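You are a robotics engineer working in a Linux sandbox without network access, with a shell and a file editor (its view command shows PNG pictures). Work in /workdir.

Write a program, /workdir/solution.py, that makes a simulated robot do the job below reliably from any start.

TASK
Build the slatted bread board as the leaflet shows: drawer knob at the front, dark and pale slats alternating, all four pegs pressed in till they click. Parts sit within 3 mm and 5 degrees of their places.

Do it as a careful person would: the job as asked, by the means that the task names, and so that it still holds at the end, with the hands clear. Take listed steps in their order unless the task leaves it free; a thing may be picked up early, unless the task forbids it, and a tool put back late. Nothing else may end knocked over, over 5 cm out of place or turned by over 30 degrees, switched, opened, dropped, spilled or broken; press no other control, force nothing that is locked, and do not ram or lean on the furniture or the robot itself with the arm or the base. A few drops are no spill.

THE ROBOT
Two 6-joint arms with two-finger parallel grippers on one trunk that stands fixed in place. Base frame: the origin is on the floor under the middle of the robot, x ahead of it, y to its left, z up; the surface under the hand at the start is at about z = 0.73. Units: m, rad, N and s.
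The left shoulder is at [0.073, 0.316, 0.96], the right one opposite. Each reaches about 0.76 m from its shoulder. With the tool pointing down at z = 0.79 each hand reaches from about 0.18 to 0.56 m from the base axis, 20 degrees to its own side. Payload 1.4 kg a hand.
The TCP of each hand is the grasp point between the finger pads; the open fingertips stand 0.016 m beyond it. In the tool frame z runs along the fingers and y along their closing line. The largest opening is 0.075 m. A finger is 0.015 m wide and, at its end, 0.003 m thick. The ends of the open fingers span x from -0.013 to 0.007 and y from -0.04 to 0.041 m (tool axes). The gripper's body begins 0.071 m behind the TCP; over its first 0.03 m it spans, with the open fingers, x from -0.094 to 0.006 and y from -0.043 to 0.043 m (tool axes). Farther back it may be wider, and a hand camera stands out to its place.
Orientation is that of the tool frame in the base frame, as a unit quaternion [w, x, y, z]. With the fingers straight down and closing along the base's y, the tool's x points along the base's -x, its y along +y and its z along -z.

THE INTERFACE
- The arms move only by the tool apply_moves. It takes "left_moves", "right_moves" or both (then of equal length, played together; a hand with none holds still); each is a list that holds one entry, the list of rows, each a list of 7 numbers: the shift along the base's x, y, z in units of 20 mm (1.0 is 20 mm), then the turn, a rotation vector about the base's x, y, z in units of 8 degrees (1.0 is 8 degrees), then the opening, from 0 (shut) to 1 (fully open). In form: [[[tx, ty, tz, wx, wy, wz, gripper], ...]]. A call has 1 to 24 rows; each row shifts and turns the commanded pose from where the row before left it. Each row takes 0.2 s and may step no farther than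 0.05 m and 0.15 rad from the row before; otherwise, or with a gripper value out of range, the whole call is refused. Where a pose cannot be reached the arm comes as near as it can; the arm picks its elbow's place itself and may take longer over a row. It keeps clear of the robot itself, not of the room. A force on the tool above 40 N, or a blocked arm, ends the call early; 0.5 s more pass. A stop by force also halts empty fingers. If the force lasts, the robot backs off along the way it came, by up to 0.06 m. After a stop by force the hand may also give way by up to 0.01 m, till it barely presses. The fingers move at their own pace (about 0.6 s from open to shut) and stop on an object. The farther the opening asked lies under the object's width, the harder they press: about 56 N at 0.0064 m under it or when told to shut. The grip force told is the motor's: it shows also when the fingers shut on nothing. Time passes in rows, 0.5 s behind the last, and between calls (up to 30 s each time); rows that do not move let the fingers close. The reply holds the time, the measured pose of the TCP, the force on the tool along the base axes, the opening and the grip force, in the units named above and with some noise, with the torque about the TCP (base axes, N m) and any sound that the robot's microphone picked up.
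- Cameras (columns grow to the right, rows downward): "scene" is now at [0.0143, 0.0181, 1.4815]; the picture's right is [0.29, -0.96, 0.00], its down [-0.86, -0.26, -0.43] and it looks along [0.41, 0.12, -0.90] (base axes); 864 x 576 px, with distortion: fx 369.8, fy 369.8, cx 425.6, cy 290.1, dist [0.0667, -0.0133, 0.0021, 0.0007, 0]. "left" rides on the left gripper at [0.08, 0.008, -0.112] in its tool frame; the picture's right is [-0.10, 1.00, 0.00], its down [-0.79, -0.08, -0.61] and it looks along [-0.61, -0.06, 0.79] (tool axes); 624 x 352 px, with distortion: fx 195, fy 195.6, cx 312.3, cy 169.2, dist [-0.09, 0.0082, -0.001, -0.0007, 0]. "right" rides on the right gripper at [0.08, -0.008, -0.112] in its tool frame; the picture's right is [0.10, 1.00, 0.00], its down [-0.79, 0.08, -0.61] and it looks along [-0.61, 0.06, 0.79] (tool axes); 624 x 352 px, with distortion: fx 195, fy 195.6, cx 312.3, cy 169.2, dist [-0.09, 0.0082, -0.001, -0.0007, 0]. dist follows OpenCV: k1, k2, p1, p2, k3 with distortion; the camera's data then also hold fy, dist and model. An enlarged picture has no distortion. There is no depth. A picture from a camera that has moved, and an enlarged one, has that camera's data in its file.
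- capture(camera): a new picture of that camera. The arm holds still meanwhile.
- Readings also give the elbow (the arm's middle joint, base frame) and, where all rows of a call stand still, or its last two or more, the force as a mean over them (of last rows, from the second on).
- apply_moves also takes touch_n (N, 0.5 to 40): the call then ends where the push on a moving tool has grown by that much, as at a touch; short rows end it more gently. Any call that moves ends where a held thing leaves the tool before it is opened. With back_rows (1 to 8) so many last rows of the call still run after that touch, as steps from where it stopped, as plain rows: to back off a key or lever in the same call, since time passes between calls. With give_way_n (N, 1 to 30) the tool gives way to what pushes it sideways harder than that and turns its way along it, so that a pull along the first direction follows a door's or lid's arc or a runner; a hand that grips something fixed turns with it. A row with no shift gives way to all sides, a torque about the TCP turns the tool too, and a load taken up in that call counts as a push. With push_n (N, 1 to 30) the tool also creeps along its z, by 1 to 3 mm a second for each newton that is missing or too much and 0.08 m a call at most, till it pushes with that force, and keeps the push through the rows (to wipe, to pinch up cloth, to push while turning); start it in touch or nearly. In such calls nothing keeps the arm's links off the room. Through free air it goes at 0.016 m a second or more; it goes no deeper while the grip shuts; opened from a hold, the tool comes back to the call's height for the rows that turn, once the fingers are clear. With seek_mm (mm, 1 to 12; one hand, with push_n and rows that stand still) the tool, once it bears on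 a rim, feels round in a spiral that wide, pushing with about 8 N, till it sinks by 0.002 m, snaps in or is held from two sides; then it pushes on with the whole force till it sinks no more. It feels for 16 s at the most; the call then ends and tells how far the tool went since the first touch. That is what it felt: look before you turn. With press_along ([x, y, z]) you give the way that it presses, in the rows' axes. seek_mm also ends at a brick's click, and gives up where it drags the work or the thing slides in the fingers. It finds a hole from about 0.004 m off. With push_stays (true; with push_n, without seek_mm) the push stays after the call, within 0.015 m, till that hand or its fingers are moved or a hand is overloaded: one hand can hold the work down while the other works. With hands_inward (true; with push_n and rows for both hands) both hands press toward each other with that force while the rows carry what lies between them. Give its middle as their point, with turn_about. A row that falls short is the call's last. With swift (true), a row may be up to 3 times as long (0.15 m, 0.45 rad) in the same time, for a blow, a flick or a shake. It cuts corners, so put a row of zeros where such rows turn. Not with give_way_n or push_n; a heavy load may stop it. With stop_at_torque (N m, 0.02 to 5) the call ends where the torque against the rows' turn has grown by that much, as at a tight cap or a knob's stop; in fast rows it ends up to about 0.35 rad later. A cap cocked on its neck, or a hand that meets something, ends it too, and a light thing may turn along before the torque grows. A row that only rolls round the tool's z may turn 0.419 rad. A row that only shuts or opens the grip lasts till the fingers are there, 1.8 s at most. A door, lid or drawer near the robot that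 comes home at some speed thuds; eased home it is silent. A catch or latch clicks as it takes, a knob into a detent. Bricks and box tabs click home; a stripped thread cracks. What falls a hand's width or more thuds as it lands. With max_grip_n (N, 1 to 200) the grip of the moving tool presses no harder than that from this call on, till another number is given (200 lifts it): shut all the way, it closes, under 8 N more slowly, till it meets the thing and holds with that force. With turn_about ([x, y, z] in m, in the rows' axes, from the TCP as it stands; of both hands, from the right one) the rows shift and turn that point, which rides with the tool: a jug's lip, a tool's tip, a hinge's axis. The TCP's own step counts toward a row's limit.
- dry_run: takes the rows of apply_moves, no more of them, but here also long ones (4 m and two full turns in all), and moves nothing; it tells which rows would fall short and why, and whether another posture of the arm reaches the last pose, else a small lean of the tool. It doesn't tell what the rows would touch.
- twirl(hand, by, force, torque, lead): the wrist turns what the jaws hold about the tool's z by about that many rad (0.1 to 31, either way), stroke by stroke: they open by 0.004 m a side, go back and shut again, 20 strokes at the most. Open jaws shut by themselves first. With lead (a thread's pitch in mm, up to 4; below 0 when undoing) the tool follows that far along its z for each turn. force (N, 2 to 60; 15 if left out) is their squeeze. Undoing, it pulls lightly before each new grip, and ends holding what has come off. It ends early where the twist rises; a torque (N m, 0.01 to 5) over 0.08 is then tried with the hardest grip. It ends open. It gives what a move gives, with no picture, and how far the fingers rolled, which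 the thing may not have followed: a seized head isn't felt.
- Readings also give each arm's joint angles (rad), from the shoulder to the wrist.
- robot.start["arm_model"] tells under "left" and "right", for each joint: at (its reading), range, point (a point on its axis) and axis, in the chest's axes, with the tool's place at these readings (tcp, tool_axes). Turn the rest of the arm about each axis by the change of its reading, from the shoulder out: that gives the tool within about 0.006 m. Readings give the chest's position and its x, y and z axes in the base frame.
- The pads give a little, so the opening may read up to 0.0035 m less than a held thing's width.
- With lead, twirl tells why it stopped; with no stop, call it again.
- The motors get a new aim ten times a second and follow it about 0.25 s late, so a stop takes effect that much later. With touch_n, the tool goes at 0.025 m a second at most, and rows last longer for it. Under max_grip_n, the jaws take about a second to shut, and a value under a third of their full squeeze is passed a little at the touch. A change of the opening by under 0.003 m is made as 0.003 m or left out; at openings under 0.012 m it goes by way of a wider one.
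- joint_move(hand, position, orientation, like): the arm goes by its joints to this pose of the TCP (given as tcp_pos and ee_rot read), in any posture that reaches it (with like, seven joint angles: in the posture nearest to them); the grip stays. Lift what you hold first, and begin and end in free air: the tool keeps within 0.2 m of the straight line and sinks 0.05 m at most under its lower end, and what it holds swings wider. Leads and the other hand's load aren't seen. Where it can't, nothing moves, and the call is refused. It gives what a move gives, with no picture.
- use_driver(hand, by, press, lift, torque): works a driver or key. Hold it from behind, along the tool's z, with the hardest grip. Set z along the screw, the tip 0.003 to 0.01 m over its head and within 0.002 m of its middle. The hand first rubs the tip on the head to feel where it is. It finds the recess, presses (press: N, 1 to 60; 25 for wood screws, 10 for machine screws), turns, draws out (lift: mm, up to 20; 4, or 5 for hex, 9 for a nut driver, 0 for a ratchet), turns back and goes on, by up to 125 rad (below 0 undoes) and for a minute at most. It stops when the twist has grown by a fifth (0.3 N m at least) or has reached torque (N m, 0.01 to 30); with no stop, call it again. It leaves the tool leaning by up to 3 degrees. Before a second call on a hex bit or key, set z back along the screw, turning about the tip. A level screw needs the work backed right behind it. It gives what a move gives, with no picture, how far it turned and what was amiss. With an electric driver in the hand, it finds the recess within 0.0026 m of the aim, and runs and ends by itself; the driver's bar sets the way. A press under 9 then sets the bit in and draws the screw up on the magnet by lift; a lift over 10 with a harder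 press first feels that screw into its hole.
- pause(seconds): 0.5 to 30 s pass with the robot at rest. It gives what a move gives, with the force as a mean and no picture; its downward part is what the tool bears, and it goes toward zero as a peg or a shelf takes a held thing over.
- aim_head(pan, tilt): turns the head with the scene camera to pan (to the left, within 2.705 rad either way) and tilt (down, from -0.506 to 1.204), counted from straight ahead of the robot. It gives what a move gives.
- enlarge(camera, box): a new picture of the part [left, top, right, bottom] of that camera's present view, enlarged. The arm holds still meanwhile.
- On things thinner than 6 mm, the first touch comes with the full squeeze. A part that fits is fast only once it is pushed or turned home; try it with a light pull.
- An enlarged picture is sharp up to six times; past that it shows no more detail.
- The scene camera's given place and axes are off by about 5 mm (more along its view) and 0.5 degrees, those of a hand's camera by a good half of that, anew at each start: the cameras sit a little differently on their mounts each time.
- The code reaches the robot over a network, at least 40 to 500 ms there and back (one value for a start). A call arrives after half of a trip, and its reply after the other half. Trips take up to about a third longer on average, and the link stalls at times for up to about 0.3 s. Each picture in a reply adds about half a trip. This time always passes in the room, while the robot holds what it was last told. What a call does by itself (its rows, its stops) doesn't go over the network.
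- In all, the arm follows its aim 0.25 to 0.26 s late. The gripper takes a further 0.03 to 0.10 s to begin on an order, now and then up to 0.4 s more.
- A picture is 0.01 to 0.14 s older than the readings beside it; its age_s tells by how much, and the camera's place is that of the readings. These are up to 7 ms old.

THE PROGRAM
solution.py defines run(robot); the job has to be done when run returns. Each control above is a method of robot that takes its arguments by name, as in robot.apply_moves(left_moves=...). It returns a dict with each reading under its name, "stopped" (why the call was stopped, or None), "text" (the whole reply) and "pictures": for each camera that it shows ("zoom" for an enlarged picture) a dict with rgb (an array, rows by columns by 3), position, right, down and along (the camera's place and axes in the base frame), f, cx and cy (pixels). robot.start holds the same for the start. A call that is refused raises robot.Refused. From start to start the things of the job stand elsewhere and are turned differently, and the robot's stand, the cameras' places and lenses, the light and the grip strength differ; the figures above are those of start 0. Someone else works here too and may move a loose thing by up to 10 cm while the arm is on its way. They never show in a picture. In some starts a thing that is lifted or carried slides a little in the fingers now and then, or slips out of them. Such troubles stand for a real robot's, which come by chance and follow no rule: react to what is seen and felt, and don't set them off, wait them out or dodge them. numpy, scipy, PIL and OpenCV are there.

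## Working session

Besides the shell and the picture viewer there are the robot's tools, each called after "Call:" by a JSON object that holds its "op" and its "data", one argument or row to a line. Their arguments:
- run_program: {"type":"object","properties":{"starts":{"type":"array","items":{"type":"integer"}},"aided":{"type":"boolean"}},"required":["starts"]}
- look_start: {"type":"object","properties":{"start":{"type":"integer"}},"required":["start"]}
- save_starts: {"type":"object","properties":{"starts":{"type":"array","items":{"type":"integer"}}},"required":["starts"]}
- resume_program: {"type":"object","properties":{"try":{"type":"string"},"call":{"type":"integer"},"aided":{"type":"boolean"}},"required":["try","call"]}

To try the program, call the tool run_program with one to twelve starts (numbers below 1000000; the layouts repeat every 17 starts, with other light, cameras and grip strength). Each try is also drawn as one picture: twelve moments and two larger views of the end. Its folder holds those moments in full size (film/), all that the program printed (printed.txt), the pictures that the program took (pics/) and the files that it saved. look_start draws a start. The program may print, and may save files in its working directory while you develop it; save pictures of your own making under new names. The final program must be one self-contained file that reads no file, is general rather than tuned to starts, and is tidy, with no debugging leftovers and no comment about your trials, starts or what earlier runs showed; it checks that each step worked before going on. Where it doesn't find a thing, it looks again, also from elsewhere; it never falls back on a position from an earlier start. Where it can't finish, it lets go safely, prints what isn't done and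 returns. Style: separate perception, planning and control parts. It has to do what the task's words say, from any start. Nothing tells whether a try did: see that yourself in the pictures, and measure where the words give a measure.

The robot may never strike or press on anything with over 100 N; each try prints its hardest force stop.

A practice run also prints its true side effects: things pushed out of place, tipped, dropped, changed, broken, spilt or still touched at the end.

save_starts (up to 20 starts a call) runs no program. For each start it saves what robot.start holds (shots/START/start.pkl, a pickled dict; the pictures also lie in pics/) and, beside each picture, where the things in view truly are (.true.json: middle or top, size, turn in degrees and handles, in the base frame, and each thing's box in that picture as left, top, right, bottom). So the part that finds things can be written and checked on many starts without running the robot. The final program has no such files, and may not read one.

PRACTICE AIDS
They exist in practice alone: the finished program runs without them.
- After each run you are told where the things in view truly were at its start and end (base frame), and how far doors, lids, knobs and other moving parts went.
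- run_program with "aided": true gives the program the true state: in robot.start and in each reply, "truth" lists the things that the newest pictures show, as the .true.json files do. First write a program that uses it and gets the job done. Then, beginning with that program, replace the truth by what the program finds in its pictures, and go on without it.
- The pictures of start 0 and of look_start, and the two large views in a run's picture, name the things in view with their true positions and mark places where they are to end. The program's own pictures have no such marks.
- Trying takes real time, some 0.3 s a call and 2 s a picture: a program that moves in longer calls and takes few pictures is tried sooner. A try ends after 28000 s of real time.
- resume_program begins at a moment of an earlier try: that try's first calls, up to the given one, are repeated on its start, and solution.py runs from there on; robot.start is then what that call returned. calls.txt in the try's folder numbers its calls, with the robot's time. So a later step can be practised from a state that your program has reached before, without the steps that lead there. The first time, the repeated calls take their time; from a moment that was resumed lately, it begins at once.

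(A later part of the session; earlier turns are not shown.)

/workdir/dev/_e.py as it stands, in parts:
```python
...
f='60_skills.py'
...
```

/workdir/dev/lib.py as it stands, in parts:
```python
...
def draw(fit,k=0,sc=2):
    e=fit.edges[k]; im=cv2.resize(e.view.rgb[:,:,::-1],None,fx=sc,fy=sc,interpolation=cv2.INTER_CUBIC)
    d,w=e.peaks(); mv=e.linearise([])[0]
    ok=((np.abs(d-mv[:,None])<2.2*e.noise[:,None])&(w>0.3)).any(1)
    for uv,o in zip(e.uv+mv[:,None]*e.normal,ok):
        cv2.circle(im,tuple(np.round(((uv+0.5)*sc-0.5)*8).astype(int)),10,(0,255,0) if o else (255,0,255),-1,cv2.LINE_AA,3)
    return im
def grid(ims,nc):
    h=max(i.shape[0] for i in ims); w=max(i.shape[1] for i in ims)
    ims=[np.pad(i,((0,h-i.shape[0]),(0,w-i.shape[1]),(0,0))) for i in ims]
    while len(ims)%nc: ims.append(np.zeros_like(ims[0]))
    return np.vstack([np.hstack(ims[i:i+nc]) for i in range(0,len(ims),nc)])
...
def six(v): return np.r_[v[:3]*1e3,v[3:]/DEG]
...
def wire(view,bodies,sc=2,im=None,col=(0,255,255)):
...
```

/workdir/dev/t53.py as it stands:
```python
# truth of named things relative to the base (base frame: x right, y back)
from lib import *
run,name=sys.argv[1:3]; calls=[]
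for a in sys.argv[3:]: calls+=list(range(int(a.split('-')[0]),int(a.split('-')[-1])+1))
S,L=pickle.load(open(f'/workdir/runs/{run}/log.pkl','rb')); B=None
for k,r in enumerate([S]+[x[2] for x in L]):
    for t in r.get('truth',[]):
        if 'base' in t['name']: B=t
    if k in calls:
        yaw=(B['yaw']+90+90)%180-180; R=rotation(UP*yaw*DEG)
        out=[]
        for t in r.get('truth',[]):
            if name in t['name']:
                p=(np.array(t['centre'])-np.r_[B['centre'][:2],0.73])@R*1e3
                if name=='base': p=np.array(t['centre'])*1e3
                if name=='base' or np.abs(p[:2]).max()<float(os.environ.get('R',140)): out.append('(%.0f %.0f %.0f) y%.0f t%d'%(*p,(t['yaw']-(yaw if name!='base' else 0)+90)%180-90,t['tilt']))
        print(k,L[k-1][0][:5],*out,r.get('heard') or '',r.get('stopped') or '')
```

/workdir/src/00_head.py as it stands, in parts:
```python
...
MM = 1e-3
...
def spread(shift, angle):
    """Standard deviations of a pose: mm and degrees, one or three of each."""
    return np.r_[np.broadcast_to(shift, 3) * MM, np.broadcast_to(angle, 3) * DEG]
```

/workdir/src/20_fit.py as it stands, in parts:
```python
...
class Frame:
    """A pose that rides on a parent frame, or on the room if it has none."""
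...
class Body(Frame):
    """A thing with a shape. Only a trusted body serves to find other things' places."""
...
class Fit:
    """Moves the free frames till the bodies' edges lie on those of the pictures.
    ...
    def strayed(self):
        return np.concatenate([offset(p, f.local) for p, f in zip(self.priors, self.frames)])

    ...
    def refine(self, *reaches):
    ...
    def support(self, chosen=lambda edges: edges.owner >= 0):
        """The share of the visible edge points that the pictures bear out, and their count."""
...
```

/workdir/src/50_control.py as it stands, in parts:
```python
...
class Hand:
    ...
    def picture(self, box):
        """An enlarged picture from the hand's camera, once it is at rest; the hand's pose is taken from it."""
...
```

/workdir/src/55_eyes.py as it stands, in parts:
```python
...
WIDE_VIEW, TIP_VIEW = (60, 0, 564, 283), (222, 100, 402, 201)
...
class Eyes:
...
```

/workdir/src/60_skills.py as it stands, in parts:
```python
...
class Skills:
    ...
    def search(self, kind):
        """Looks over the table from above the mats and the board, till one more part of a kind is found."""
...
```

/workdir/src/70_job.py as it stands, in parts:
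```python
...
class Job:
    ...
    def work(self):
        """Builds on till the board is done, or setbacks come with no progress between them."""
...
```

View /workdir/tmp/a.png

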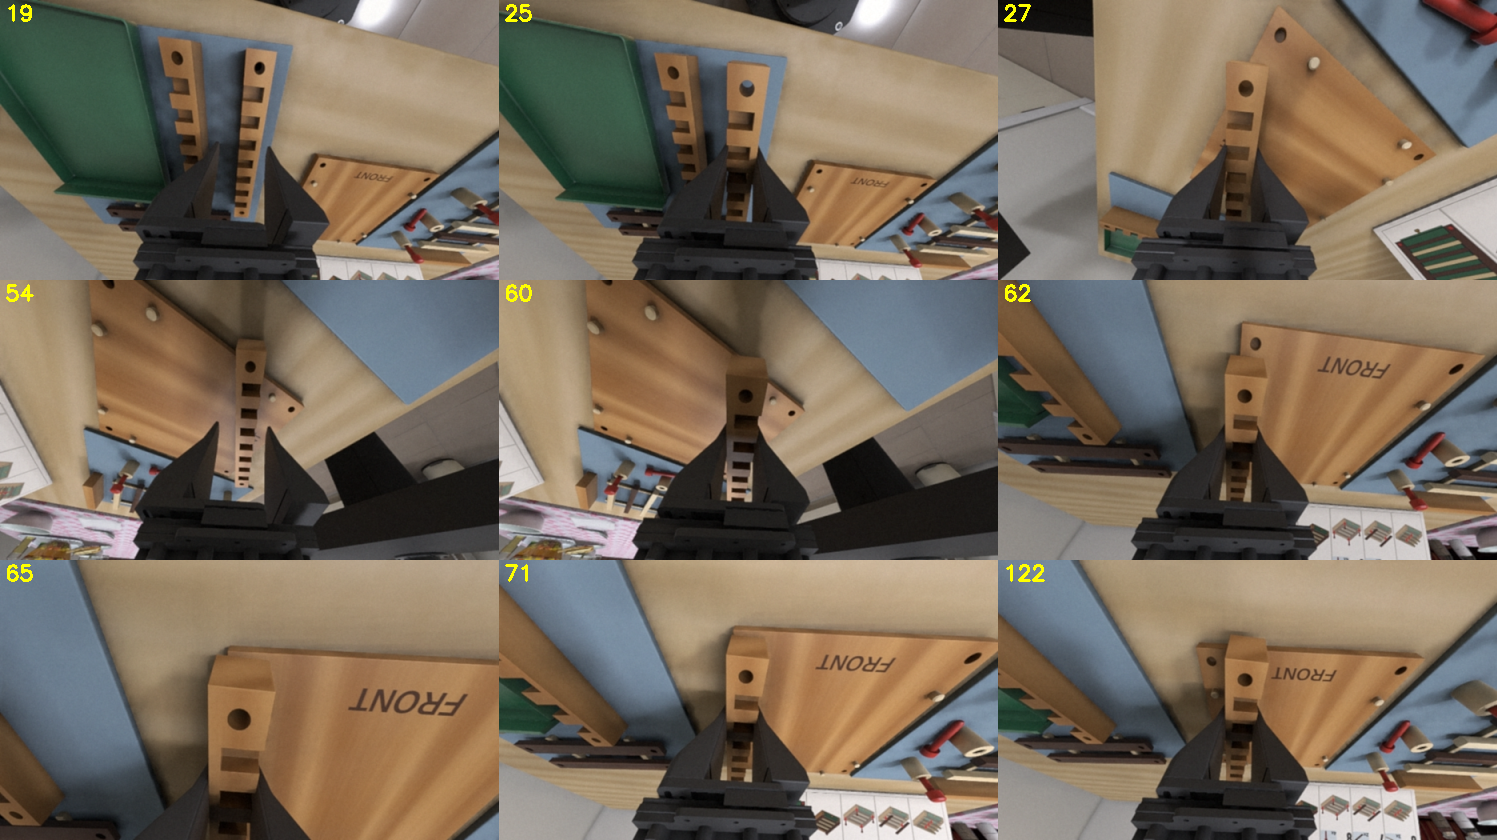

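```bash
cd /workdir/dev && cat > t114.py <<'EOF'
# replays the start of a run up to the finger calibration and shows the fit
import sys,os,pickle,copy,types
from lib import *
import lib
class Stop(BaseException): pass
class Replay:
    Refused=KeyError
    def __init__(s,run): s.start,s.L=pickle.load(open(f'/workdir/runs/{run}/log.pkl','rb')); s.k=0
    def __getattr__(s,name):
        if name.startswith('__'): raise AttributeError(name)
        def call(**kw):
            n,_,r=s.L[s.k]; s.k+=1
            if n!=name: print('diverged'); raise Stop()
            return r
        return call
run=sys.argv[1]; r=Replay(run); job=Job(r); ims=[]
def ff(self,hand):
    view, seen = hand.picture(TIP_VIEW), hand.camera.T
    tips = Frame(hand.frame.T)
    fingers = [Body("finger", f.local, tips, f.shape) for f in hand.fingers.values()]
    fit = Fit([view], self.table.bodies + fingers, {tips: spread(3, 0.02)}, fingers)
    ims.append(wire(view,fingers))
    print(r.k,fit.search(9 * MM, 800).refine(3 * MM, 1.5 * MM, 0.8 * MM).support(),six(fit.strayed()),hand.width)
    ims.append(draw(fit)); raise Stop()
Eyes.find_fingers=ff
try: job.work()
except Stop: pass
cv2.imwrite('/workdir/tmp/a.png',grid(ims,1))
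EOF
python3 t114.py 019_start158; grep -n "FINGERS\|PALM\|CAMERA_ARM" ../src/10_shapes.py; sed -n '/^def finger/,/^PALM/p' ../src/10_shapes.py
```

```text
14 (np.float64(0.5625), 128) [ 4.79 -3.04  0.21 -0.    0.    0.  ] 0.0751
170:FINGERS = {side: finger_shape(side) for side in (-1, 1)}
171:PALM = palm_shape()
172:CAMERA_ARM = Shape().box((0, 106), (-22, 22), (-135, -98), "robot")
def finger_shape(side):
    """A finger in the tool's axes, with its pad on y = 0."""
    def level(z, far, thick):
        return np.array([(x, side * y, z) for x in (far, 6.5) for y in (0, thick)], float)

    levels = [level(15.5, -5.3, 2.5), level(-11.5, -28.7, 7.6), level(-53, -72, 24.5),
              level(-68, -94, 24.5)]
    shape = Shape()
    for lower, upper in zip(levels, levels[1:]):
        shape.hull(np.vstack([lower, upper]), "robot")
    tip, knee, shin = (points * MM for points in levels[:3])
    shape.lines = [(tip[0], knee[0]), (tip[0], tip[2]), (tip[2], tip[3]), (tip[3], knee[3]),
                   (knee[3], shin[3])]
    return shape


def palm_shape():
    shape = Shape().box((-94, 8), (-45, 45), (-75, -60), "robot", outline=False)
    shape.box((-80, -8), (-55, 55), (-103, -70), "robot", outline=False)
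    return shape.rod((-44, 0, -100), (-44, 0, -250), 34, "robot", outline=False)


FINGERS = {side: finger_shape(side) for side in (-1, 1)}
PALM = palm_shape()
```

View /workdir/tmp/a.png

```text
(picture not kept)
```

```bash
cd /workdir && cat src/20_fit.py
```

```text
# ---------------------------------------------------------------------------
# Perception: fitting edge models to pictures
# ---------------------------------------------------------------------------

class Frame:
    """A pose that rides on a parent frame, or on the room if it has none."""

    def __init__(self, local, parent=None):
        self.local, self.parent = local.copy(), parent

    @property
    def T(self):
        return self.local if self.parent is None else self.parent.T @ self.local

    def put(self, T):
        self.local = T.copy() if self.parent is None else inverse(self.parent.T) @ T

    def ride_on(self, parent):
        T = self.T
        self.parent = parent
        self.put(T)

    def chain(self):
        return [self] + (self.parent.chain() if self.parent else [])


PROBE_GRID = np.array(list(itertools.product((0, 0.5, 1), np.linspace(0, 1, 7), (0, 1))))


class Body(Frame):
    """A thing with a shape. Only a trusted body serves to find other things' places."""

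    def __init__(self, kind, local, parent=None, shape=None, trusted=True):
        super().__init__(local, parent)
        self.kind, self.trusted, self.misses = kind, trusted, 0
        self.shape = shape or SHAPES[kind]

    @property
    def corners(self):
        return carry(self.T, self.shape.corners)

    @property
    def probes(self):
        """A coarse grid of points through the body."""
        low, high = self.shape.bounds
        return carry(self.T, low + (high - low) * PROBE_GRID)

    @property
    def centre(self):
        return carry(self.T, np.mean(self.shape.bounds, 0))


def camera_pose(picture):
    u, _, vt = np.linalg.svd(np.c_[picture["right"], picture["down"], picture["along"]])
    return pose(picture["position"], u @ vt)


class View:
    """An undistorted picture and the frame of the camera that took it."""

    def __init__(self, picture, frame):
        self.frame, self.rgb = frame, picture["rgb"]
        self.image = cv2.GaussianBlur(self.rgb.astype(np.float32), (0, 0), 0.7)
        self.f = float(picture["f"])
        self.middle = np.array([picture["cx"], picture["cy"]], float)
        self.size = np.array(self.rgb.shape[1::-1])

    def project(self, points):
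        local = carry(inverse(self.frame.T), points)
        depth = local[..., 2]
        return local[..., :2] / np.maximum(depth, 1e-3)[..., None] * self.f + self.middle, depth

    def shows(self, points, margin=3):
        uv, depth = self.project(points)
        return (depth > 0.02) & ((uv > margin) & (uv < self.size - 1 - margin)).all(-1)

    def rays(self, uv):
        """Directions through pixels, scaled to unit depth."""
        return np.c_[(uv - self.middle) / self.f, np.ones(len(uv))] @ self.frame.T[:3, :3].T

    def sample(self, uv):
        uv = uv.astype(np.float32)
        return cv2.remap(self.image, uv[..., 0], uv[..., 1], cv2.INTER_LINEAR,
                         borderMode=cv2.BORDER_REPLICATE)


def cast(origin, rays, bodies):
    """Depth, shaded colour and body number (-1: table) that each ray meets first."""
    depth = np.where(rays[:, 2] < -1e-3, (TABLE_Z - origin[2]) / np.minimum(rays[:, 2], -1e-3), 9.0)
    colour = np.tile(np.array(COLOURS["table"], float), (len(rays), 1))
    owner = np.full(len(rays), -1)
    for number, body in enumerate(bodies):
        T = body.T
        start, local = (origin - T[:3, 3]) @ T[:3, :3], rays @ T[:3, :3]
        reciprocal = 1 / np.where(np.abs(local) < 1e-9, 1e-9, local)

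        def through(low, high, among):
            a, b = (low - start) * reciprocal[among], (high - start) * reciprocal[among]
            enter, leave = np.minimum(a, b).max(1), np.maximum(a, b).min(1)
            return among[(enter <= leave) & (leave > 0) & (enter < depth[among])]

        near = through(*body.shape.bounds, np.arange(len(rays)))
        for planes, albedo, low, high in body.shape.solids if len(near) else ():
            some = through(low, high, near)
            if not len(some):
                continue
            slope = local[some] @ planes[:, :3].T
            slope[np.abs(slope) < 1e-9] = 1e-9
            t = -(planes[:, :3] @ start + planes[:, 3]) / slope
            entries = np.where(slope < 0, t, -np.inf)
            enter, leave = entries.max(1), np.where(slope > 0, t, np.inf).min(1)
            hit = (enter <= leave) & (enter > 0) & (enter < depth[some])
            rise = planes[entries.argmax(1)[hit], :3] @ T[2, :3]
            some = some[hit]
            depth[some], owner[some] = enter[hit], number
            colour[some] = albedo * (0.62 + 0.38 * rise)[:, None]
    return depth, colour, owner


def outline_points(view, body, gap):
    """Points about gap pixels apart on all edges of a body, with tangents, in its frame."""
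    shape, to_camera = body.shape, inverse(view.frame.T) @ body.T
    eye = inverse(to_camera)[:3, 3]
    lines = list(shape.lines)
    for foot, top, radius in shape.tubes:
        axis = unit(top - foot)
        toward = (eye - foot) - axis * ((eye - foot) @ axis)
        sine = radius / max(np.linalg.norm(toward), 1e-6)
        for side in (-1, 1) if sine < 0.9 else ():
            out = unit(toward) * sine + side * np.sqrt(1 - sine ** 2) * np.cross(axis, unit(toward))
            lines.append((foot + out * radius, top + out * radius))
    points, tangents = [], []
    if lines:
        ends = np.array(lines)
        seen = carry(to_camera, ends)
        scale = view.f / np.maximum(seen[..., 2].mean(1), 0.08)
        along = ends[:, 1] - ends[:, 0]
        counts = np.clip(np.linalg.norm(along, axis=1) * scale / gap, 1, 60).astype(int)
        line = np.repeat(np.arange(len(lines)), counts)
        part = (np.concatenate([np.arange(n) for n in counts]) + 0.5) / counts[line]
        points.append(ends[line, 0] + part[:, None] * along[line])
        tangents.append(unit(along)[line])
    for centre, across, radius in shape.rings:
        size = radius * view.f / max(carry(to_camera, centre)[2], 0.05)
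        if size > 2.5:
            count = int(np.clip(9 * size / gap, 8, 28))
            a = np.arange(count) * 2 * np.pi / count
            points.append(centre + radius * np.c_[np.cos(a), np.sin(a)] @ across.T)
            tangents.append(np.c_[-np.sin(a), np.cos(a)] @ across.T)
    if not points:
        return np.zeros((0, 3)), np.zeros((0, 3))
    return np.vstack(points), np.vstack(tangents)


CONTRAST = np.array([[0.33, 0.34, 0.33], [1.1, 0.0, -1.1], [-0.8, 1.6, -0.8]])
RECESS_SHADE = 0.3


class Edges:
    """The model edges that a view should show, and how strong an edge the
    picture has at each distance up to reach pixels from them."""

    def __init__(self, view, bodies, measured, reach, gap):
        self.view, self.reach, self.bodies = view, reach, bodies
        local, heading, world, ahead, owner = [], [], [], [], []
        for body in measured:
            points, tangents = outline_points(view, body, gap)
            local.append(points)
            heading.append(tangents)
            world.append(carry(body.T, points))
            ahead.append(carry(body.T, points + 1e-4 * tangents))
            owner.append(np.full(len(points), bodies.index(body)))
        local, heading, world, ahead, owner = map(np.concatenate, (local, heading, world, ahead, owner))
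        uv, depth = view.project(world)
        along = view.project(ahead)[0] - uv
        steep = np.linalg.norm(along, axis=1) < 0.25e-4 * view.f / np.maximum(depth, 1e-3)
        keep = view.shows(world) & ~steep
        local, heading, owner, uv, depth = (x[keep] for x in (local, heading, owner, uv, depth))
        normal = unit(along[keep]) @ np.array([[0.0, 1.0], [-1.0, 0.0]])

        sides = np.vstack([uv + k * normal for k in (-2.2, -0.5, 0.5, 2.2)])
        met, colour, met_owner = cast(view.frame.T[:3, 3], view.rays(sides), bodies)
        met, met_owner = met.reshape(4, -1), met_owner.reshape(4, -1)
        shade = np.log(colour + 12).reshape(4, -1, 3) @ CONTRAST.T
        built = np.array([b.kind != "mat" for b in bodies] + [False])[met_owner]
        shade[..., 0] -= RECESS_SHADE * (built & (met > depth + 5 * MM))
        step, wide_step = shade[2] - shade[1], shade[3] - shade[0]
        slack = 0.7 * MM + 3 * depth / view.f
        on_it = ((met_owner[1:3] == owner) & (np.abs(met[1:3] - depth) < 3 * slack)).any(0)
        hiding = np.array([b.kind == "robot" for b in bodies] + [False])[met_owner].any(0)
        keep = (on_it & (met[1:3].min(0) > depth - 3 * slack) & ~hiding
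                & (np.linalg.norm(step, axis=1) > 0.1)
                & (np.linalg.norm(wide_step - step, axis=1) < 0.6 * np.linalg.norm(step, axis=1)))
        self.local, self.heading, self.owner = local[keep], heading[keep], owner[keep]
        self.uv, self.normal, self.depth = uv[keep], normal[keep], depth[keep]
        self.noise = np.hypot(0.5, 0.2 * MM * view.f / self.depth)
        self.strength = self._profiles(step[keep])

    def _profiles(self, step):
        if not len(step):
            return np.zeros((0, 2 * self.reach + 1))
        distances = np.arange(-self.reach - 3, self.reach + 4)
        rgb = self.view.sample(self.uv[:, None] + distances[:, None] * self.normal[:, None])
        change = np.gradient(rgb, axis=1) / (gaussian_filter1d(rgb, 4, axis=1) + 12) @ CONTRAST.T
        wanted = unit(step * (0.7, 1, 1))
        agreeing = np.einsum("ntc,nc->nt", change, wanted)
        purity = agreeing / (np.linalg.norm(change, axis=2) + 1e-6)
        size = np.minimum(np.linalg.norm(step, axis=1), 0.8)[:, None]
        strength = np.maximum(agreeing, 0) * np.clip(purity / 0.6, 0, 1) / (0.2 * size)
        return strength[:, 3:-3]

    def peaks(self, count=4):
        """Distances and weights of the strongest edges across each model point."""
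        s = self.strength
        before, here, after = s[:, :-2], s[:, 1:-1], s[:, 2:]
        height = np.where((here > before) & (here >= after) & (here > 0.15), here, 0)
        best = np.argsort(-height, axis=1)[:, :count]
        before, here, after, height = (np.take_along_axis(x, best, 1)
                                       for x in (before, here, after, height))
        fine = 0.5 * (after - before) / np.maximum(2 * here - before - after, 1e-6)
        return best + 1 - self.reach + np.clip(fine, -0.5, 0.5), np.tanh(1.5 * height)

    def linearise(self, frames):
        """How far the points have moved across their edges, and the derivative by the frames."""
        poses = np.array([b.T for b in self.bodies])[self.owner]
        world = np.einsum("nij,nj->ni", poses[:, :3, :3], self.local) + poses[:, :3, 3]
        uv, depth = self.view.project(world)
        moved = ((uv - self.uv) * self.normal).sum(1)
        slope = np.c_[self.normal * self.view.f, -((uv - self.view.middle) * self.normal).sum(1)]
        slope = (slope / np.maximum(depth, 0.02)[:, None]) @ self.view.frame.T[:3, :3].T
        jacobian = np.zeros((len(world), 6 * len(frames)))
        for k, frame in enumerate(frames):
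            sign = np.array([frame in b.chain() for b in self.bodies], float)[self.owner]
            sign -= frame in self.view.frame.chain()
            some = np.flatnonzero(sign)
            T, pull = frame.T, slope[some] * sign[some, None]
            jacobian[some, 6 * k:6 * k + 3] = pull @ T[:3, :3]
            jacobian[some, 6 * k + 3:6 * k + 6] = np.cross(world[some] - T[:3, 3], pull) @ T[:3, :3]
        return moved, jacobian


class Fit:
    """Moves the free frames till the bodies' edges lie on those of the pictures.

    free maps each frame to the spread of its present pose, which is its prior.
    """

    def __init__(self, views, bodies, free, measured=None):
        self.views, self.bodies, self.frames = views, list(bodies), list(free)
        self.measured = list(measured or [b for b in bodies if b.trusted])
        self.priors = [f.local.copy() for f in self.frames]
        self.sigma = np.concatenate([free[f] for f in self.frames] or [[]])
        self.covariance = np.diag(self.sigma ** 2)
        self.edges = []

    def measure(self, reach, gap):
        """reach is the search distance in metres at the depth of the measured bodies."""
        self.edges = []
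        for view in self.views:
            shown = [b for b in self.measured if view.shows(b.probes).any()]
            if shown:
                depth = max(np.median([view.project(b.centre)[1] for b in shown]), 0.1)
                pixels = int(np.clip(reach * view.f / depth, 5, 70))
                self.edges.append(Edges(view, self.bodies, shown, pixels, gap))

    def apply(self, change):
        for frame, six in zip(self.frames, change.reshape(-1, 6)):
            frame.local = frame.local @ nudge(six)

    def strayed(self):
        return np.concatenate([offset(p, f.local) for p, f in zip(self.priors, self.frames)])

    def undo(self):
        for frame, prior in zip(self.frames, self.priors):
            frame.local = prior.copy()

    def search(self, reach, tries=1500):
        """Tries poses drawn from the priors, narrowing down on the best."""
        self.measure(reach, 16)
        random = np.random.default_rng(0)
        jacobians = [e.linearise(self.frames)[1].astype(np.float32) for e in self.edges]
        start = self.strayed()
        draws = random.normal(size=(tries, len(self.sigma))) * self.sigma - start
        draws[0] = 0
        for blur in (0.12, 0.07, 0.04, 0.02):
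            score = -0.5 * (((draws + start) / self.sigma) ** 2).sum(1)
            for e, jacobian in zip(self.edges, jacobians):
                width = max(blur * e.reach, 1.0)
                soft = gaussian_filter1d(np.tanh(1.5 * e.strength), width, axis=1, mode="constant")
                soft = np.pad(np.tanh(soft * (0.6 + 0.8 * width)), ((0, 0), (1, 1)))
                at = np.rint(jacobian @ draws.T.astype(np.float32)).astype(int) + e.reach + 1
                score += np.take_along_axis(soft, np.clip(at, 0, 2 * e.reach + 2), 1).sum(0)
            best = draws[np.argsort(-score)[:tries // 40]]
            parents = best[random.integers(len(best), size=(3, tries))]
            draws = (parents[0] + 0.5 * (parents[1] - parents[2])
                     + random.normal(size=draws.shape) * self.sigma * blur)
            draws[:len(best)] = best
        self.apply(best[0])
        return self

    def refine(self, *reaches):
        for reach in reaches:
            self.measure(reach, 7 if reach < 2 * MM else 12)
            peaks = [e.peaks() for e in self.edges]
            for narrowing in (0.6, 0.45, 0.3, 0.2, 0.12, 0.08):
                normal = np.diag(self.sigma ** -2.0)
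                pull = -self.strayed() / self.sigma ** 2
                for e, (distance, weight) in zip(self.edges, peaks):
                    moved, jacobian = e.linearise(self.frames)
                    width = np.maximum(narrowing * e.reach, 1.6 * e.noise)[:, None]
                    miss = distance - moved[:, None]
                    like = weight * np.exp(-0.5 * (miss / width) ** 2)
                    total = like.sum(1)
                    miss = (like * miss).sum(1) / np.maximum(total, 1e-9)
                    weighted = jacobian.T * (total / (total + 0.25) / (2.5 * e.noise) ** 2)
                    normal += weighted @ jacobian
                    pull += weighted @ miss
                self.covariance = np.linalg.inv(normal)
                self.apply(self.covariance @ pull)
        return self

    def support(self, chosen=lambda edges: edges.owner >= 0):
        """The share of the visible edge points that the pictures bear out, and their count."""
        good = count = 0
        for e in self.edges:
            distance, weight = e.peaks()
            miss = np.abs(distance - e.linearise([])[0][:, None])
            found = ((miss < 2.2 * e.noise[:, None]) & (weight > 0.3)).any(1)[chosen(e)]
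            good, count = good + found.sum(), count + len(found)
        return good / max(count, 1), count

    def quality(self, part):
        """The support for one part; a bar's ends have to be right as well as its sides."""
        share, count = self.support()
        if part.kind not in ("base", "peg"):
            axis = 0 if part.kind == "drawer" else 1
            end = part.shape.bounds[1][axis] - 20 * MM
            ends, seen = self.support(
                lambda e: (np.abs(e.local[:, axis]) > end) & (np.abs(e.heading[:, axis]) < 0.7))
            share = min(share, ends + 0.15) if seen > 2 else share
        return share if count >= 10 else 0.0
```

```bash
cd /workdir && awk '$1>=150' runs/019_start160/notes.txt | cut -c1-170 | grep -v "^[0-9]* [0-9]* \(try\|second\)" | awk '$1<=196 || $1>=258' | head -90; cd dev; python3 t53.py 019_start160 dark 170-192 262-287 | cut -c1-170
```

```text
152 210 seen base 0.71 0.71 [-0.8 -0.4  0.   0.  -0.  -0. ]
153 210 held 0.55 [ 55 216] [ 0.7  0.4  1.8  0.6  0.3 -0.2]
153 210 slid? 0.55 [ 55 216] [ 0.6  0.4  1.9  0.6  0.3 -0.2]
156 214 aimed [ 0.6 -1.2 -1.9  0.3 -1.2 -1.6]
157 219 felt [-5.7 -0.1 15.2 -5.9 -0.2 14.3]
158 219 held 0.93 [101] [-0.4 -0.4 -0.1 -0.2 -0.3 -0. ]
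158 219 gate 26.00 [-7.6  2.1 14.3 -6.9  2.1 14.5 -6.9  1.1 14.4]
161 221 seen base 0.81 0.81 [ 1.3  0.7 -0.   0.   0.   0.1]
162 221 held 0.59 [ 34 148] [-0.8 -0.  -0.3  0.1  0.8  0.2]
162 221 slid? 0.59 [ 34 159] [-0.9 -0.1 -0.6 -0.   1.1  0.1]
165 225 aimed [1.  0.7 1.1 1.1 0.7 0.7]
166 226 felt [0.5 1.1 1.9 0.5 1.  0.9]
167 226 held 0.94 [100] [-0.6 -0.3 -0.  -0.1 -0.5 -0. ]
167 226 gate 4.00 [0.3 0.7 0.7 0.4 0.8 1.1 0.5 0.7 2.1]
171 234 board 0.85 [-0.7  0.5  0.  -0.   0.   0.1] [-0.2  0.   0.1]
171 234 check drawer 0.77 [ 1.  -0.6  0. ]
171 234 MOVE dark slat 7 left 0.04 0 False w 12.00 p 0.00
173 239 seen dark 0.80 0.80 [ 0.3 -0.2 -0.  -0.  -0.   0.1]
175 241 seen dark 0.83 0.83 [-0.2  0.3  0.  -0.  -0.  -0.1]
177 243 shut 11.10 [ 0.4 -0.4 -0.7 -0.  -0.1 -0.1]
179 245 held 1.00 [18] [ 0.1  0.  -0.1 -0.1  0.1  0.3]
182 253 seen base 0.87 0.87 [0.2 0.2 0.  0.  0.  0.1]
183 253 held 0.69 [16 35] [-0.1 -0.2 -0.1  0.   0.4 -0. ]
183 253 slid? 0.93 [22 34] [-0.4 -0.3 -1.1  0.2  2.5  0.3]
185 256 seen base 0.87 0.87 [-0.1  0.1  0.   0.  -0.  -0.1]
186 256 held 0.73 [36 35] [-0.1  0.1  0.1  0.1  0.3 -0. ]
189 260 aimed [ 1.  -0.8  0.5  0.3 -0.9  0.5]
191 268 felt [-2.  -0.3  1.7 -2.7 -0.3  1.9]
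192 268 held 0.89 [19] [-0.   0.2 -0.   0.  -1.  -0.2]
192 268 gate 2.30 [-1.3 -0.3  0.8 -1.6 -0.3  1.4 -1.7 -0.3  1.3]
194 271 MOVE dark slat 5 left 0.04 0 False w 12.00 p 0.00
258 373 aimed [ 0.3 -0.5  0.3  0.7 -0.5 -0.4]
260 381 felt [ 0.2 -0.5  0.5  0.1 -0.5 -0.8]
261 381 held 0.86 [29] [-0.2  0.2  0.   0.   0.4 -0. ]
261 381 gate 2.30 [-0.8  0.7  0.3 -1.2  0.7  0.2 -0.9  0.7  0.3]
265 390 board 0.77 [-1.1 -0.1 -0.   0.   0.  -0.2] [ 0.1  0.1 -0.2]
265 390 check drawer 0.67 [-0.2  0.1  0.2]
265 390 check dark 0.97 [-4.3 -0.1  2. ]
265 390 check dark 0.99 [-0.4  1.   0. ]
265 390 check dark 0.97 [ 0.2 -0.   0.1]
265 390 check dark 0.96 [-0.3  0.   0.1]
265 390 SETBACK a part isn't in its place
269 390 board 0.92 [0.  0.1 0.  0.  0.  0.1] [0.  0.1 0.1]
269 390 check drawer 0.77 [-0.2  0.   0.2]
269 390 gone dark [  1. 174.] 0 [480.4 136.7 772.2]
269 390 found dark [231.6 603.1 732.5] -0.13 [ 0.  -1.1 57.3]
269 390 SETBACK no way was found to fit the dark slat 7
273 390 board 0.88 [ 0. -0.  0.  0.  0. -0.] [ 0. -0. -0.]
273 390 check drawer 0.67 [-0.2 -0.   0.1]
273 390 gone dark [ 0.8 65. ] 0 [231.6 603.  732.5]
273 390 found dark [231.5 599.4 733. ] 0.86 [ 0.   2.1 57.3]
273 390 MOVE dark slat 7 left 15.57 0 False w 12.00 p 5.00
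275 414 seen dark 0.42 0.42 [ 1.4 -0.5 -4.3 -0.   0.1 -0.1]
275 414 SETBACK a dark has been moved
282 420 board 0.88 [ 0. -0.  0.  0.  0.  0.] [ 0. -0.  0.]
282 420 check drawer 0.67 [-0.2  0.   0.1]
282 420 gone dark [ 0.9 59. ] 0 [232.8 598.5 728.6]
282 420 found dark [231.4 600.7 733.3] 0.78 [ 0.   1.8 57.3]
282 420 MOVE dark slat 7 left 16.29 0 False w 12.00 p 5.00
284 436 seen dark 0.37 0.40 [ 0.9  1.1 -2.9 -0.7  0.1 -0.3]
284 436 SETBACK the dark isn't where it was
170 apply  
171 enlar  
172 apply  
173 enlar  
174 apply  
175 enlar  
176 apply  
177 apply  
178 apply  
179 enlar  
180 apply (-101 39 103) y32 t23  
181 apply (-2 78 78) y1 t28  
182 enlar (-2 78 78) y1 t28  
183 enlar (-2 78 78) y1 t28  
184 apply (0 77 66) y0 t28  
185 enlar (0 77 66) y0 t28  
186 enlar (0 77 66) y0 t28  
187 apply (0 76 63) y0 t28  
188 apply (1 78 65) y0 t29  
189 apply (1 78 65) y0 t29  
190 apply (-1 75 53) y0 t13  
191 apply (-1 76 49) y0 t4  
192 enlar (-1 76 49) y0 t4  
262 apply (-1 77 48) y0 t7 (-1 26 42) y1 t0 (-0 -26 42) y1 t0 (-0 -78 42) y0 t0  
263 apply (-1 77 48) y0 t7 (-1 26 42) y1 t0 (-0 -26 42) y1 t0 (-0 -78 42) y0 t0  
264 apply (-1 77 48) y0 t7 (-1 26 42) y1 t0 (-0 -26 42) y1 t0 (-0 -78 42) y0 t0  
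265 enlar (-1 77 48) y0 t7 (-1 26 42) y1 t0 (-0 -26 42) y1 t0 (-0 -78 42) y0 t0  
266 enlar (-1 77 48) y0 t7 (-1 26 42) y1 t0 (-0 -26 42) y1 t0 (-0 -78 42) y0 t0  
267 enlar (-1 77 48) y0 t7 (-1 26 42) y1 t0 (-0 -26 42) y1 t0 (-0 -78 42) y0 t0  
268 enlar (-1 77 48) y0 t7 (-1 26 42) y1 t0 (-0 -26 42) y1 t0 (-0 -78 42) y0 t0  
269 enlar (-1 77 48) y0 t7 (-1 26 42) y1 t0 (-0 -26 42) y1 t0 (-0 -78 42) y0 t0  
270 enlar (-1 77 48) y0 t7 (-1 26 42) y1 t0 (-0 -26 42) y1 t0 (-0 -78 42) y0 t0  
271 enlar (-1 77 48) y0 t7 (-1 26 42) y1 t0 (-0 -26 42) y1 t0 (-0 -78 42) y0 t0  
272 enlar (-1 77 48) y0 t7 (-1 26 42) y1 t0 (-0 -26 42) y1 t0 (-0 -78 42) y0 t0  
273 enlar (-1 77 48) y0 t7 (-1 26 42) y1 t0 (-0 -26 42) y1 t0 (-0 -78 42) y0 t0  
274 apply (-1 77 48) y0 t7 (-1 26 42) y1 t0 (-0 -26 42) y1 t0 (-0 -78 42) y0 t0  
275 enlar (-1 77 48) y0 t7 (-1 26 42) y1 t0 (-0 -26 42) y1 t0 (-0 -78 42) y0 t0  
276 apply (-1 77 48) y0 t7 (-1 26 42) y1 t0 (-0 -26 42) y1 t0 (-0 -78 42) y0 t0  
277 apply (-1 77 48) y0 t7 (-1 26 42) y1 t0 (-0 -26 42) y1 t0 (-0 -78 42) y0 t0  
278 apply (-1 77 48) y0 t7 (-1 26 42) y1 t0 (-0 -26 42) y1 t0 (-0 -78 42) y0 t0  
279 enlar (-1 77 48) y0 t7 (-1 26 42) y1 t0 (-0 -26 42) y1 t0 (-0 -78 42) y0 t0  
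280 enlar (-1 77 48) y0 t7 (-1 26 42) y1 t0 (-0 -26 42) y1 t0 (-0 -78 42) y0 t0  
281 enlar (-1 77 48) y0 t7 (-1 26 42) y1 t0 (-0 -26 42) y1 t0 (-0 -78 42) y0 t0  
282 enlar (-1 77 48) y0 t7 (-1 26 42) y1 t0 (-0 -26 42) y1 t0 (-0 -78 42) y0 t0  
283 apply (-1 77 48) y0 t7 (-1 26 42) y1 t0 (-0 -26 42) y1 t0 (-0 -78 42) y0 t0  
284 enlar (-1 77 48) y0 t7 (-1 26 42) y1 t0 (-0 -26 42) y1 t0 (-0 -78 42) y0 t0  
285 apply (-1 77 48) y0 t7 (-1 26 42) y1 t0 (-0 -26 42) y1 t0 (-0 -78 42) y0 t0  
286 apply (-1 77 48) y0 t7 (-1 26 42) y1 t0 (-0 -26 42) y1 t0 (-0 -78 42) y0 t0  
287 apply (-1 77 48) y0 t7 (-1 26 42) y1 t0 (-0 -26 42) y1 t0 (-0 -78 42) y0 t0  
```

```bash
cd /workdir && awk '$1>=585' runs/019_start155/notes.txt | cut -c1-170 | grep -v "^[0-9]* [0-9]* \(try\|second\|check\)" | head -100
```

```text
585 873 pressing 12 felt [-0.3  0.4  3.4] seen [-0.1 -0.4  3.7] aside [0. 0.] [1.5 0.8 5.2]
587 875 pressing 17 felt [-5.4 -2.1 -0.5] seen [-5.1 -2.9  1.5] aside [0.1 0.6] [-3.  -2.7  9.8]
589 877 pressing 20 felt [ -4.6  -1.2 -10.2] seen [-4.6 -1.6 -8.7] aside [7.8 4.8] [-3.8 -2.1  8.7]
590 879 SOUND snap
595 892 seen base 0.87 0.87 [ 0.4 -0.3 -0.   0.  -0.  -0.3]
597 894 seen base 0.85 0.85 [ 0. -0. -0.  0. -0. -0.]
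600 898 press left [-0.4  0.9  0.9  1.4  0.3  1.5]
602 901 pressing 12 felt [0.4 0.6 2.5] seen [ 1.4 -0.   2.3] aside [0. 0.] [ 1.5 -0.2  4.5]
604 903 pressing 17 felt [-1.9  1.1 -1.5] seen [ 0.   0.9 -0.2] aside [-2.1  0.1] [-2.9  0.  11.6]
606 905 pressing 20 felt [-2.9  0.3 -8.9] seen [-0.9  0.4 -7.9] aside [-2.2 -1.3] [0.4 1.9 8.8]
608 907 pressing 20 felt [ -2.3   1.1 -19.7] seen [ -0.6   0.4 -18.9] aside [-0.8 -1.9] [-0.9  1.3  7.5]
609 909 SOUND snap
613 917 seen base 0.80 0.80 [ 0.   0.6 -0.  -0.  -0.   0.2]
615 920 seen base 0.80 0.81 [-0.3  0.4  0.  -0.  -0.   0.1]
616 922 press left [-1.   0.7  1.1  1.3 -0.3 -1.5]
618 926 pressing 12 felt [-0.8 -0.3  2.9] seen [-0.7 -1.   3.1] aside [0. 0.] [-0.1 -0.1  4.8]
620 928 pressing 17 felt [-2.2  1.6 -0.6] seen [-2.6  0.1  0.7] aside [1.  1.5] [-1.   0.3 10.3]
622 929 pressing 20 felt [-1.3  2.4 -6.6] seen [-1.7  0.8 -5.6] aside [4.8 1.3] [-1.2 -0.5 10.5]
624 931 pressing 20 felt [ -1.    2.9 -14.5] seen [ -1.9   0.8 -12.9] aside [7.4 0.1] [-1.9 -2.  10.5]
625 933 SOUND snap
629 939 seen base 0.92 0.92 [ 0.6 -0.3 -0.   0.  -0.  -0.2]
632 942 seen base 0.92 0.92 [ 0.2 -0.4 -0.  -0.   0.  -0.1]
633 945 press left [-0.7  0.3  1.8  1.  -0.3 -1.6]
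635 948 pressing 12 felt [ 1.4 -0.5  2.1] seen [ 1.  -1.5  1.8] aside [0. 0.] [0.5 1.1 5.8]
637 950 pressing 17 felt [-1.   2.1 -0.2] seen [-1.2 -0.1  0.3] aside [-1.5  2.2] [ 2.3 -0.3 11.6]
639 952 pressing 20 felt [-0.5  2.6 -4.3] seen [-0.6  0.5 -4.4] aside [0.3 2.3] [ 0.5 -0.7  9.4]
641 954 pressing 20 felt [-0.   2.3 -9.9] seen [-0.5  0.1 -9.6] aside [1.1 1.6] [-0.1  0.1  7.9]
643 956 pressing 22 felt [  0.4   2.3 -14.6] seen [ -0.   -0.1 -14.4] aside [1.9 1.4] [-0.6 -0.2  9. ]
645 958 pressing 22 felt [ -0.1   2.7 -19.5] seen [ -0.   -0.1 -19.4] aside [1.9 1.5] [ 0.4 -0.3  8.9]
647 960 pressing 24 felt [  0.5   2.3 -22.1] seen [  0.2  -0.4 -21.3] aside [2.  1.7] [ 0.1 -1.6 18.6]
649 962 pressing 24 felt [ -1.    3.4 -23.9] seen [  0.4  -0.6 -21.4] aside [1.6 2.2] [ 0.1  0.1 24.3]
651 964 pressing 26 felt [ -1.7   4.2 -24.8] seen [  0.4  -0.6 -21.4] aside [1.1 3.2] [-0.7 -0.9 26. ]
653 966 pressing 26 felt [ -2.7   4.8 -27. ] seen [  0.4  -0.6 -21.4] aside [0.5 4. ] [-1.  -0.2 26.7]
655 967 pressing 26 felt [ -2.8   5.  -27.5] seen [  0.5  -0.7 -21.4] aside [-0.1  4.9] [ 0.2 -1.2 31.2]
657 969 pressing 26 felt [ -3.1   4.7 -27.5] seen [  0.4  -0.8 -21.4] aside [-0.8  5.9] [-0.8 -0.2 32.5]
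662 977 board 0.90 [-0.7  0.5  0.   0.   0.   0.1] [-0.  -0.2 -0.1]
662 977 depth 0.91 [88. 98.  8.]
662 977 depth 0.85 [-88.  98.   8.]
662 977 depth 0.92 [ 88.  -98.    8.6]
662 977 depth 0.91 [-88.  -98.    8.6]
662 977 SETBACK a peg didn't click
666 977 board 0.94 [-0.1  0.1  0.   0.   0.   0. ] [-0.1  0.1  0. ]
666 977 depth 0.89 [88.  98.   9.5]
666 977 depth 0.88 [-88.   98.    8.1]
666 977 depth 0.94 [ 88. -98.  11.]
666 977 depth 0.94 [-88.  -98.   12.9]
669 997 seen base 0.89 0.89 [ 0.2 -0.3  0.  -0.   0.  -0. ]
671 999 seen base 0.87 0.87 [ 0.1 -0.1 -0.  -0.  -0.  -0. ]
673 1003 press left [-0.7  0.3  1.8  1.   0.3  1.6]
675 1006 pressing 12 felt [ 0.4 -0.1 -7.2] seen [ 1.1 -0.5 -7.3] aside [0. 0.] [-0.9 -0.1  0.8]
677 1008 pressing 17 felt [ -5.4   3.8 -12.1] seen [ -4.2   3.8 -12.6] aside [-1.7  0.8] [ 0.7 -1.2 -1.2]
679 1010 pressing 20 felt [ -0.6  -0.1 -17.6] seen [  0.8  -0.5 -17.9] aside [ 4.7 -4.9] [-0.5  1.4  0.4]
681 1012 pressing 20 felt [ -1.7   1.  -22. ] seen [ -0.2   0.4 -21.2] aside [ 3.5 -4.2] [-1.   1.5 11.5]
683 1014 pressing 22 felt [ -2.    1.  -22.5] seen [ -0.2   0.5 -21.3] aside [ 3.9 -4.9] [-1.6  1.4 21.1]
685 1016 pressing 22 felt [ -2.2   1.  -22.6] seen [ -0.2   0.5 -21.4] aside [ 4.2 -5.6] [-1.2  0.5 21.4]
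687 1017 pressing 24 felt [ -2.5   0.8 -22.9] seen [ -0.2   0.5 -21.4] aside [ 4.4 -6.3] [-0.4  1.6 25.3]
689 1019 pressing 24 felt [ -2.2   1.3 -23. ] seen [ -0.2   0.5 -21.4] aside [ 4.8 -7.1] [-1.8  1.3 25.8]
691 1021 pressing 26 felt [ -2.5   1.1 -23.4] seen [ -0.1   0.5 -21.4] aside [ 5.1 -7.9] [-1.1  1.  25.9]
693 1023 pressing 26 felt [ -2.9   1.3 -23.8] seen [ -0.2   0.5 -21.5] aside [ 5.3 -8.6] [-1.4  0.  26. ]
695 1024 pressing 26 felt [ -3.    1.5 -24.7] seen [ -0.2   0.5 -21.5] aside [ 5.5 -9.3] [-0.7  2.6 26.7]
697 1026 pressing 26 felt [ -3.5   1.7 -25.3] seen [ -0.1   0.5 -21.4] aside [  5.8 -10. ] [-0.9  1.5 27. ]
703 1037 board 0.88 [-0.2  0.3 -0.   0.  -0.   0.1] [ 0.1 -0.   0. ]
703 1037 depth 0.88 [88.  98.   7.9]
703 1037 depth 0.85 [-88.  98.   8.]
703 1037 depth 0.92 [ 88.  -98.    8.7]
703 1037 depth 0.91 [-88.  -98.    8.7]
703 1037 SETBACK a peg didn't click
707 1037 board 0.94 [-0.1  0.1  0.   0.  -0.  -0. ] [-0.1  0.1 -0. ]
707 1037 depth 0.87 [88.  98.   9.5]
707 1037 depth 0.87 [-88.   98.    9.6]
707 1037 depth 0.94 [ 88. -98.  11.]
707 1037 depth 0.94 [-88. -98.  13.]
709 1055 seen base 0.87 0.87 [ 0. -0. -0. -0. -0.  0.]
711 1058 seen base 0.88 0.88 [ 0.2 -0.1 -0.  -0.  -0.  -0. ]
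712 1061 press left [-0.7  0.3  1.9  0.9  0.2  1.2]
714 1064 pressing 12 felt [ 0.4  0.3 -6.5] seen [ 0.9 -0.1 -7. ] aside [0. 0.] [-0.4 -0.9  1.7]
716 1066 pressing 17 felt [ -4.7   4.1 -11.7] seen [ -3.8   3.8 -12.1] aside [-1.3  0.1] [0.5 0.1 0.3]
718 1068 pressing 20 felt [ -1.4   0.4 -18.3] seen [ -0.6   0.5 -18.8] aside [ 4.5 -5.6] [-2.2  0.7 -0.5]
720 1070 pressing 20 felt [ -2.3   0.6 -22. ] seen [ -1.    0.7 -21.6] aside [ 5.4 -6.4] [-0.4  0.9 11.4]
722 1072 pressing 22 felt [ -2.6   0.9 -22.9] seen [ -1.    0.7 -21.8] aside [ 6.9 -7.4] [-1.9  2.1 23.8]
724 1074 pressing 22 felt [ -2.5   1.1 -23.1] seen [ -0.9   0.7 -21.8] aside [ 8.4 -8.4] [-0.9  0.4 25.2]
726 1076 pressing 24 felt [ -2.7   1.5 -23.9] seen [ -0.9   0.7 -21.9] aside [ 9.7 -9.4] [-1.8  0.9 26.2]
728 1078 pressing 24 felt [ -3.4   1.8 -25.4] seen [ -0.9   0.7 -21.9] aside [ 11.1 -10.4] [-2.1  2.1 27.3]
730 1079 pressing 26 felt [ -3.7   2.4 -26.5] seen [ -0.8   0.6 -21.9] aside [ 12.  -11.4] [-1.3  1.7 27.5]
732 1081 pressing 26 felt [ -5.    3.4 -27.5] seen [ -0.7   0.6 -21.8] aside [ 12. -12.] [-2.1  1.9 30.1]
734 1083 pressing 26 felt [ -5.6   3.5 -27.8] seen [ -0.7   0.6 -21.9] aside [ 12. -12.] [-1.8  2.9 33.5]
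736 1085 pressing 26 felt [ -5.6   3.6 -27.9] seen [ -0.7   0.6 -21.9] aside [ 12. -12.] [-0.3  1.1 34.2]
741 1095 board 0.88 [-0.1  0.2  0.   0.   0.   0.1] [ 0.1 -0.   0. ]
741 1095 depth 0.91 [88.  98.   7.9]
741 1095 depth 0.88 [-88.  98.   8.]
741 1095 depth 0.92 [ 88.  -98.    8.7]
741 1095 depth 0.88 [-88.  -98.    8.7]
741 1095 SETBACK a peg didn't click
745 1095 board 0.94 [-0.   0.1  0.   0.  -0.  -0. ] [-0.   0.1 -0. ]
745 1095 depth 0.85 [88.  98.   6.6]
745 1095 depth 0.90 [-88.   98.    8.1]
745 1095 depth 0.94 [ 88. -98.  11.]
745 1095 depth 0.94 [-88.  -98.   13.1]
747 1111 seen base 0.81 0.81 [ 0.  -0.5  0.  -0.  -0.  -0.1]
751 1115 seen base 0.83 0.83 [ 0.2 -0.1 -0.  -0.  -0.  -0.1]
```

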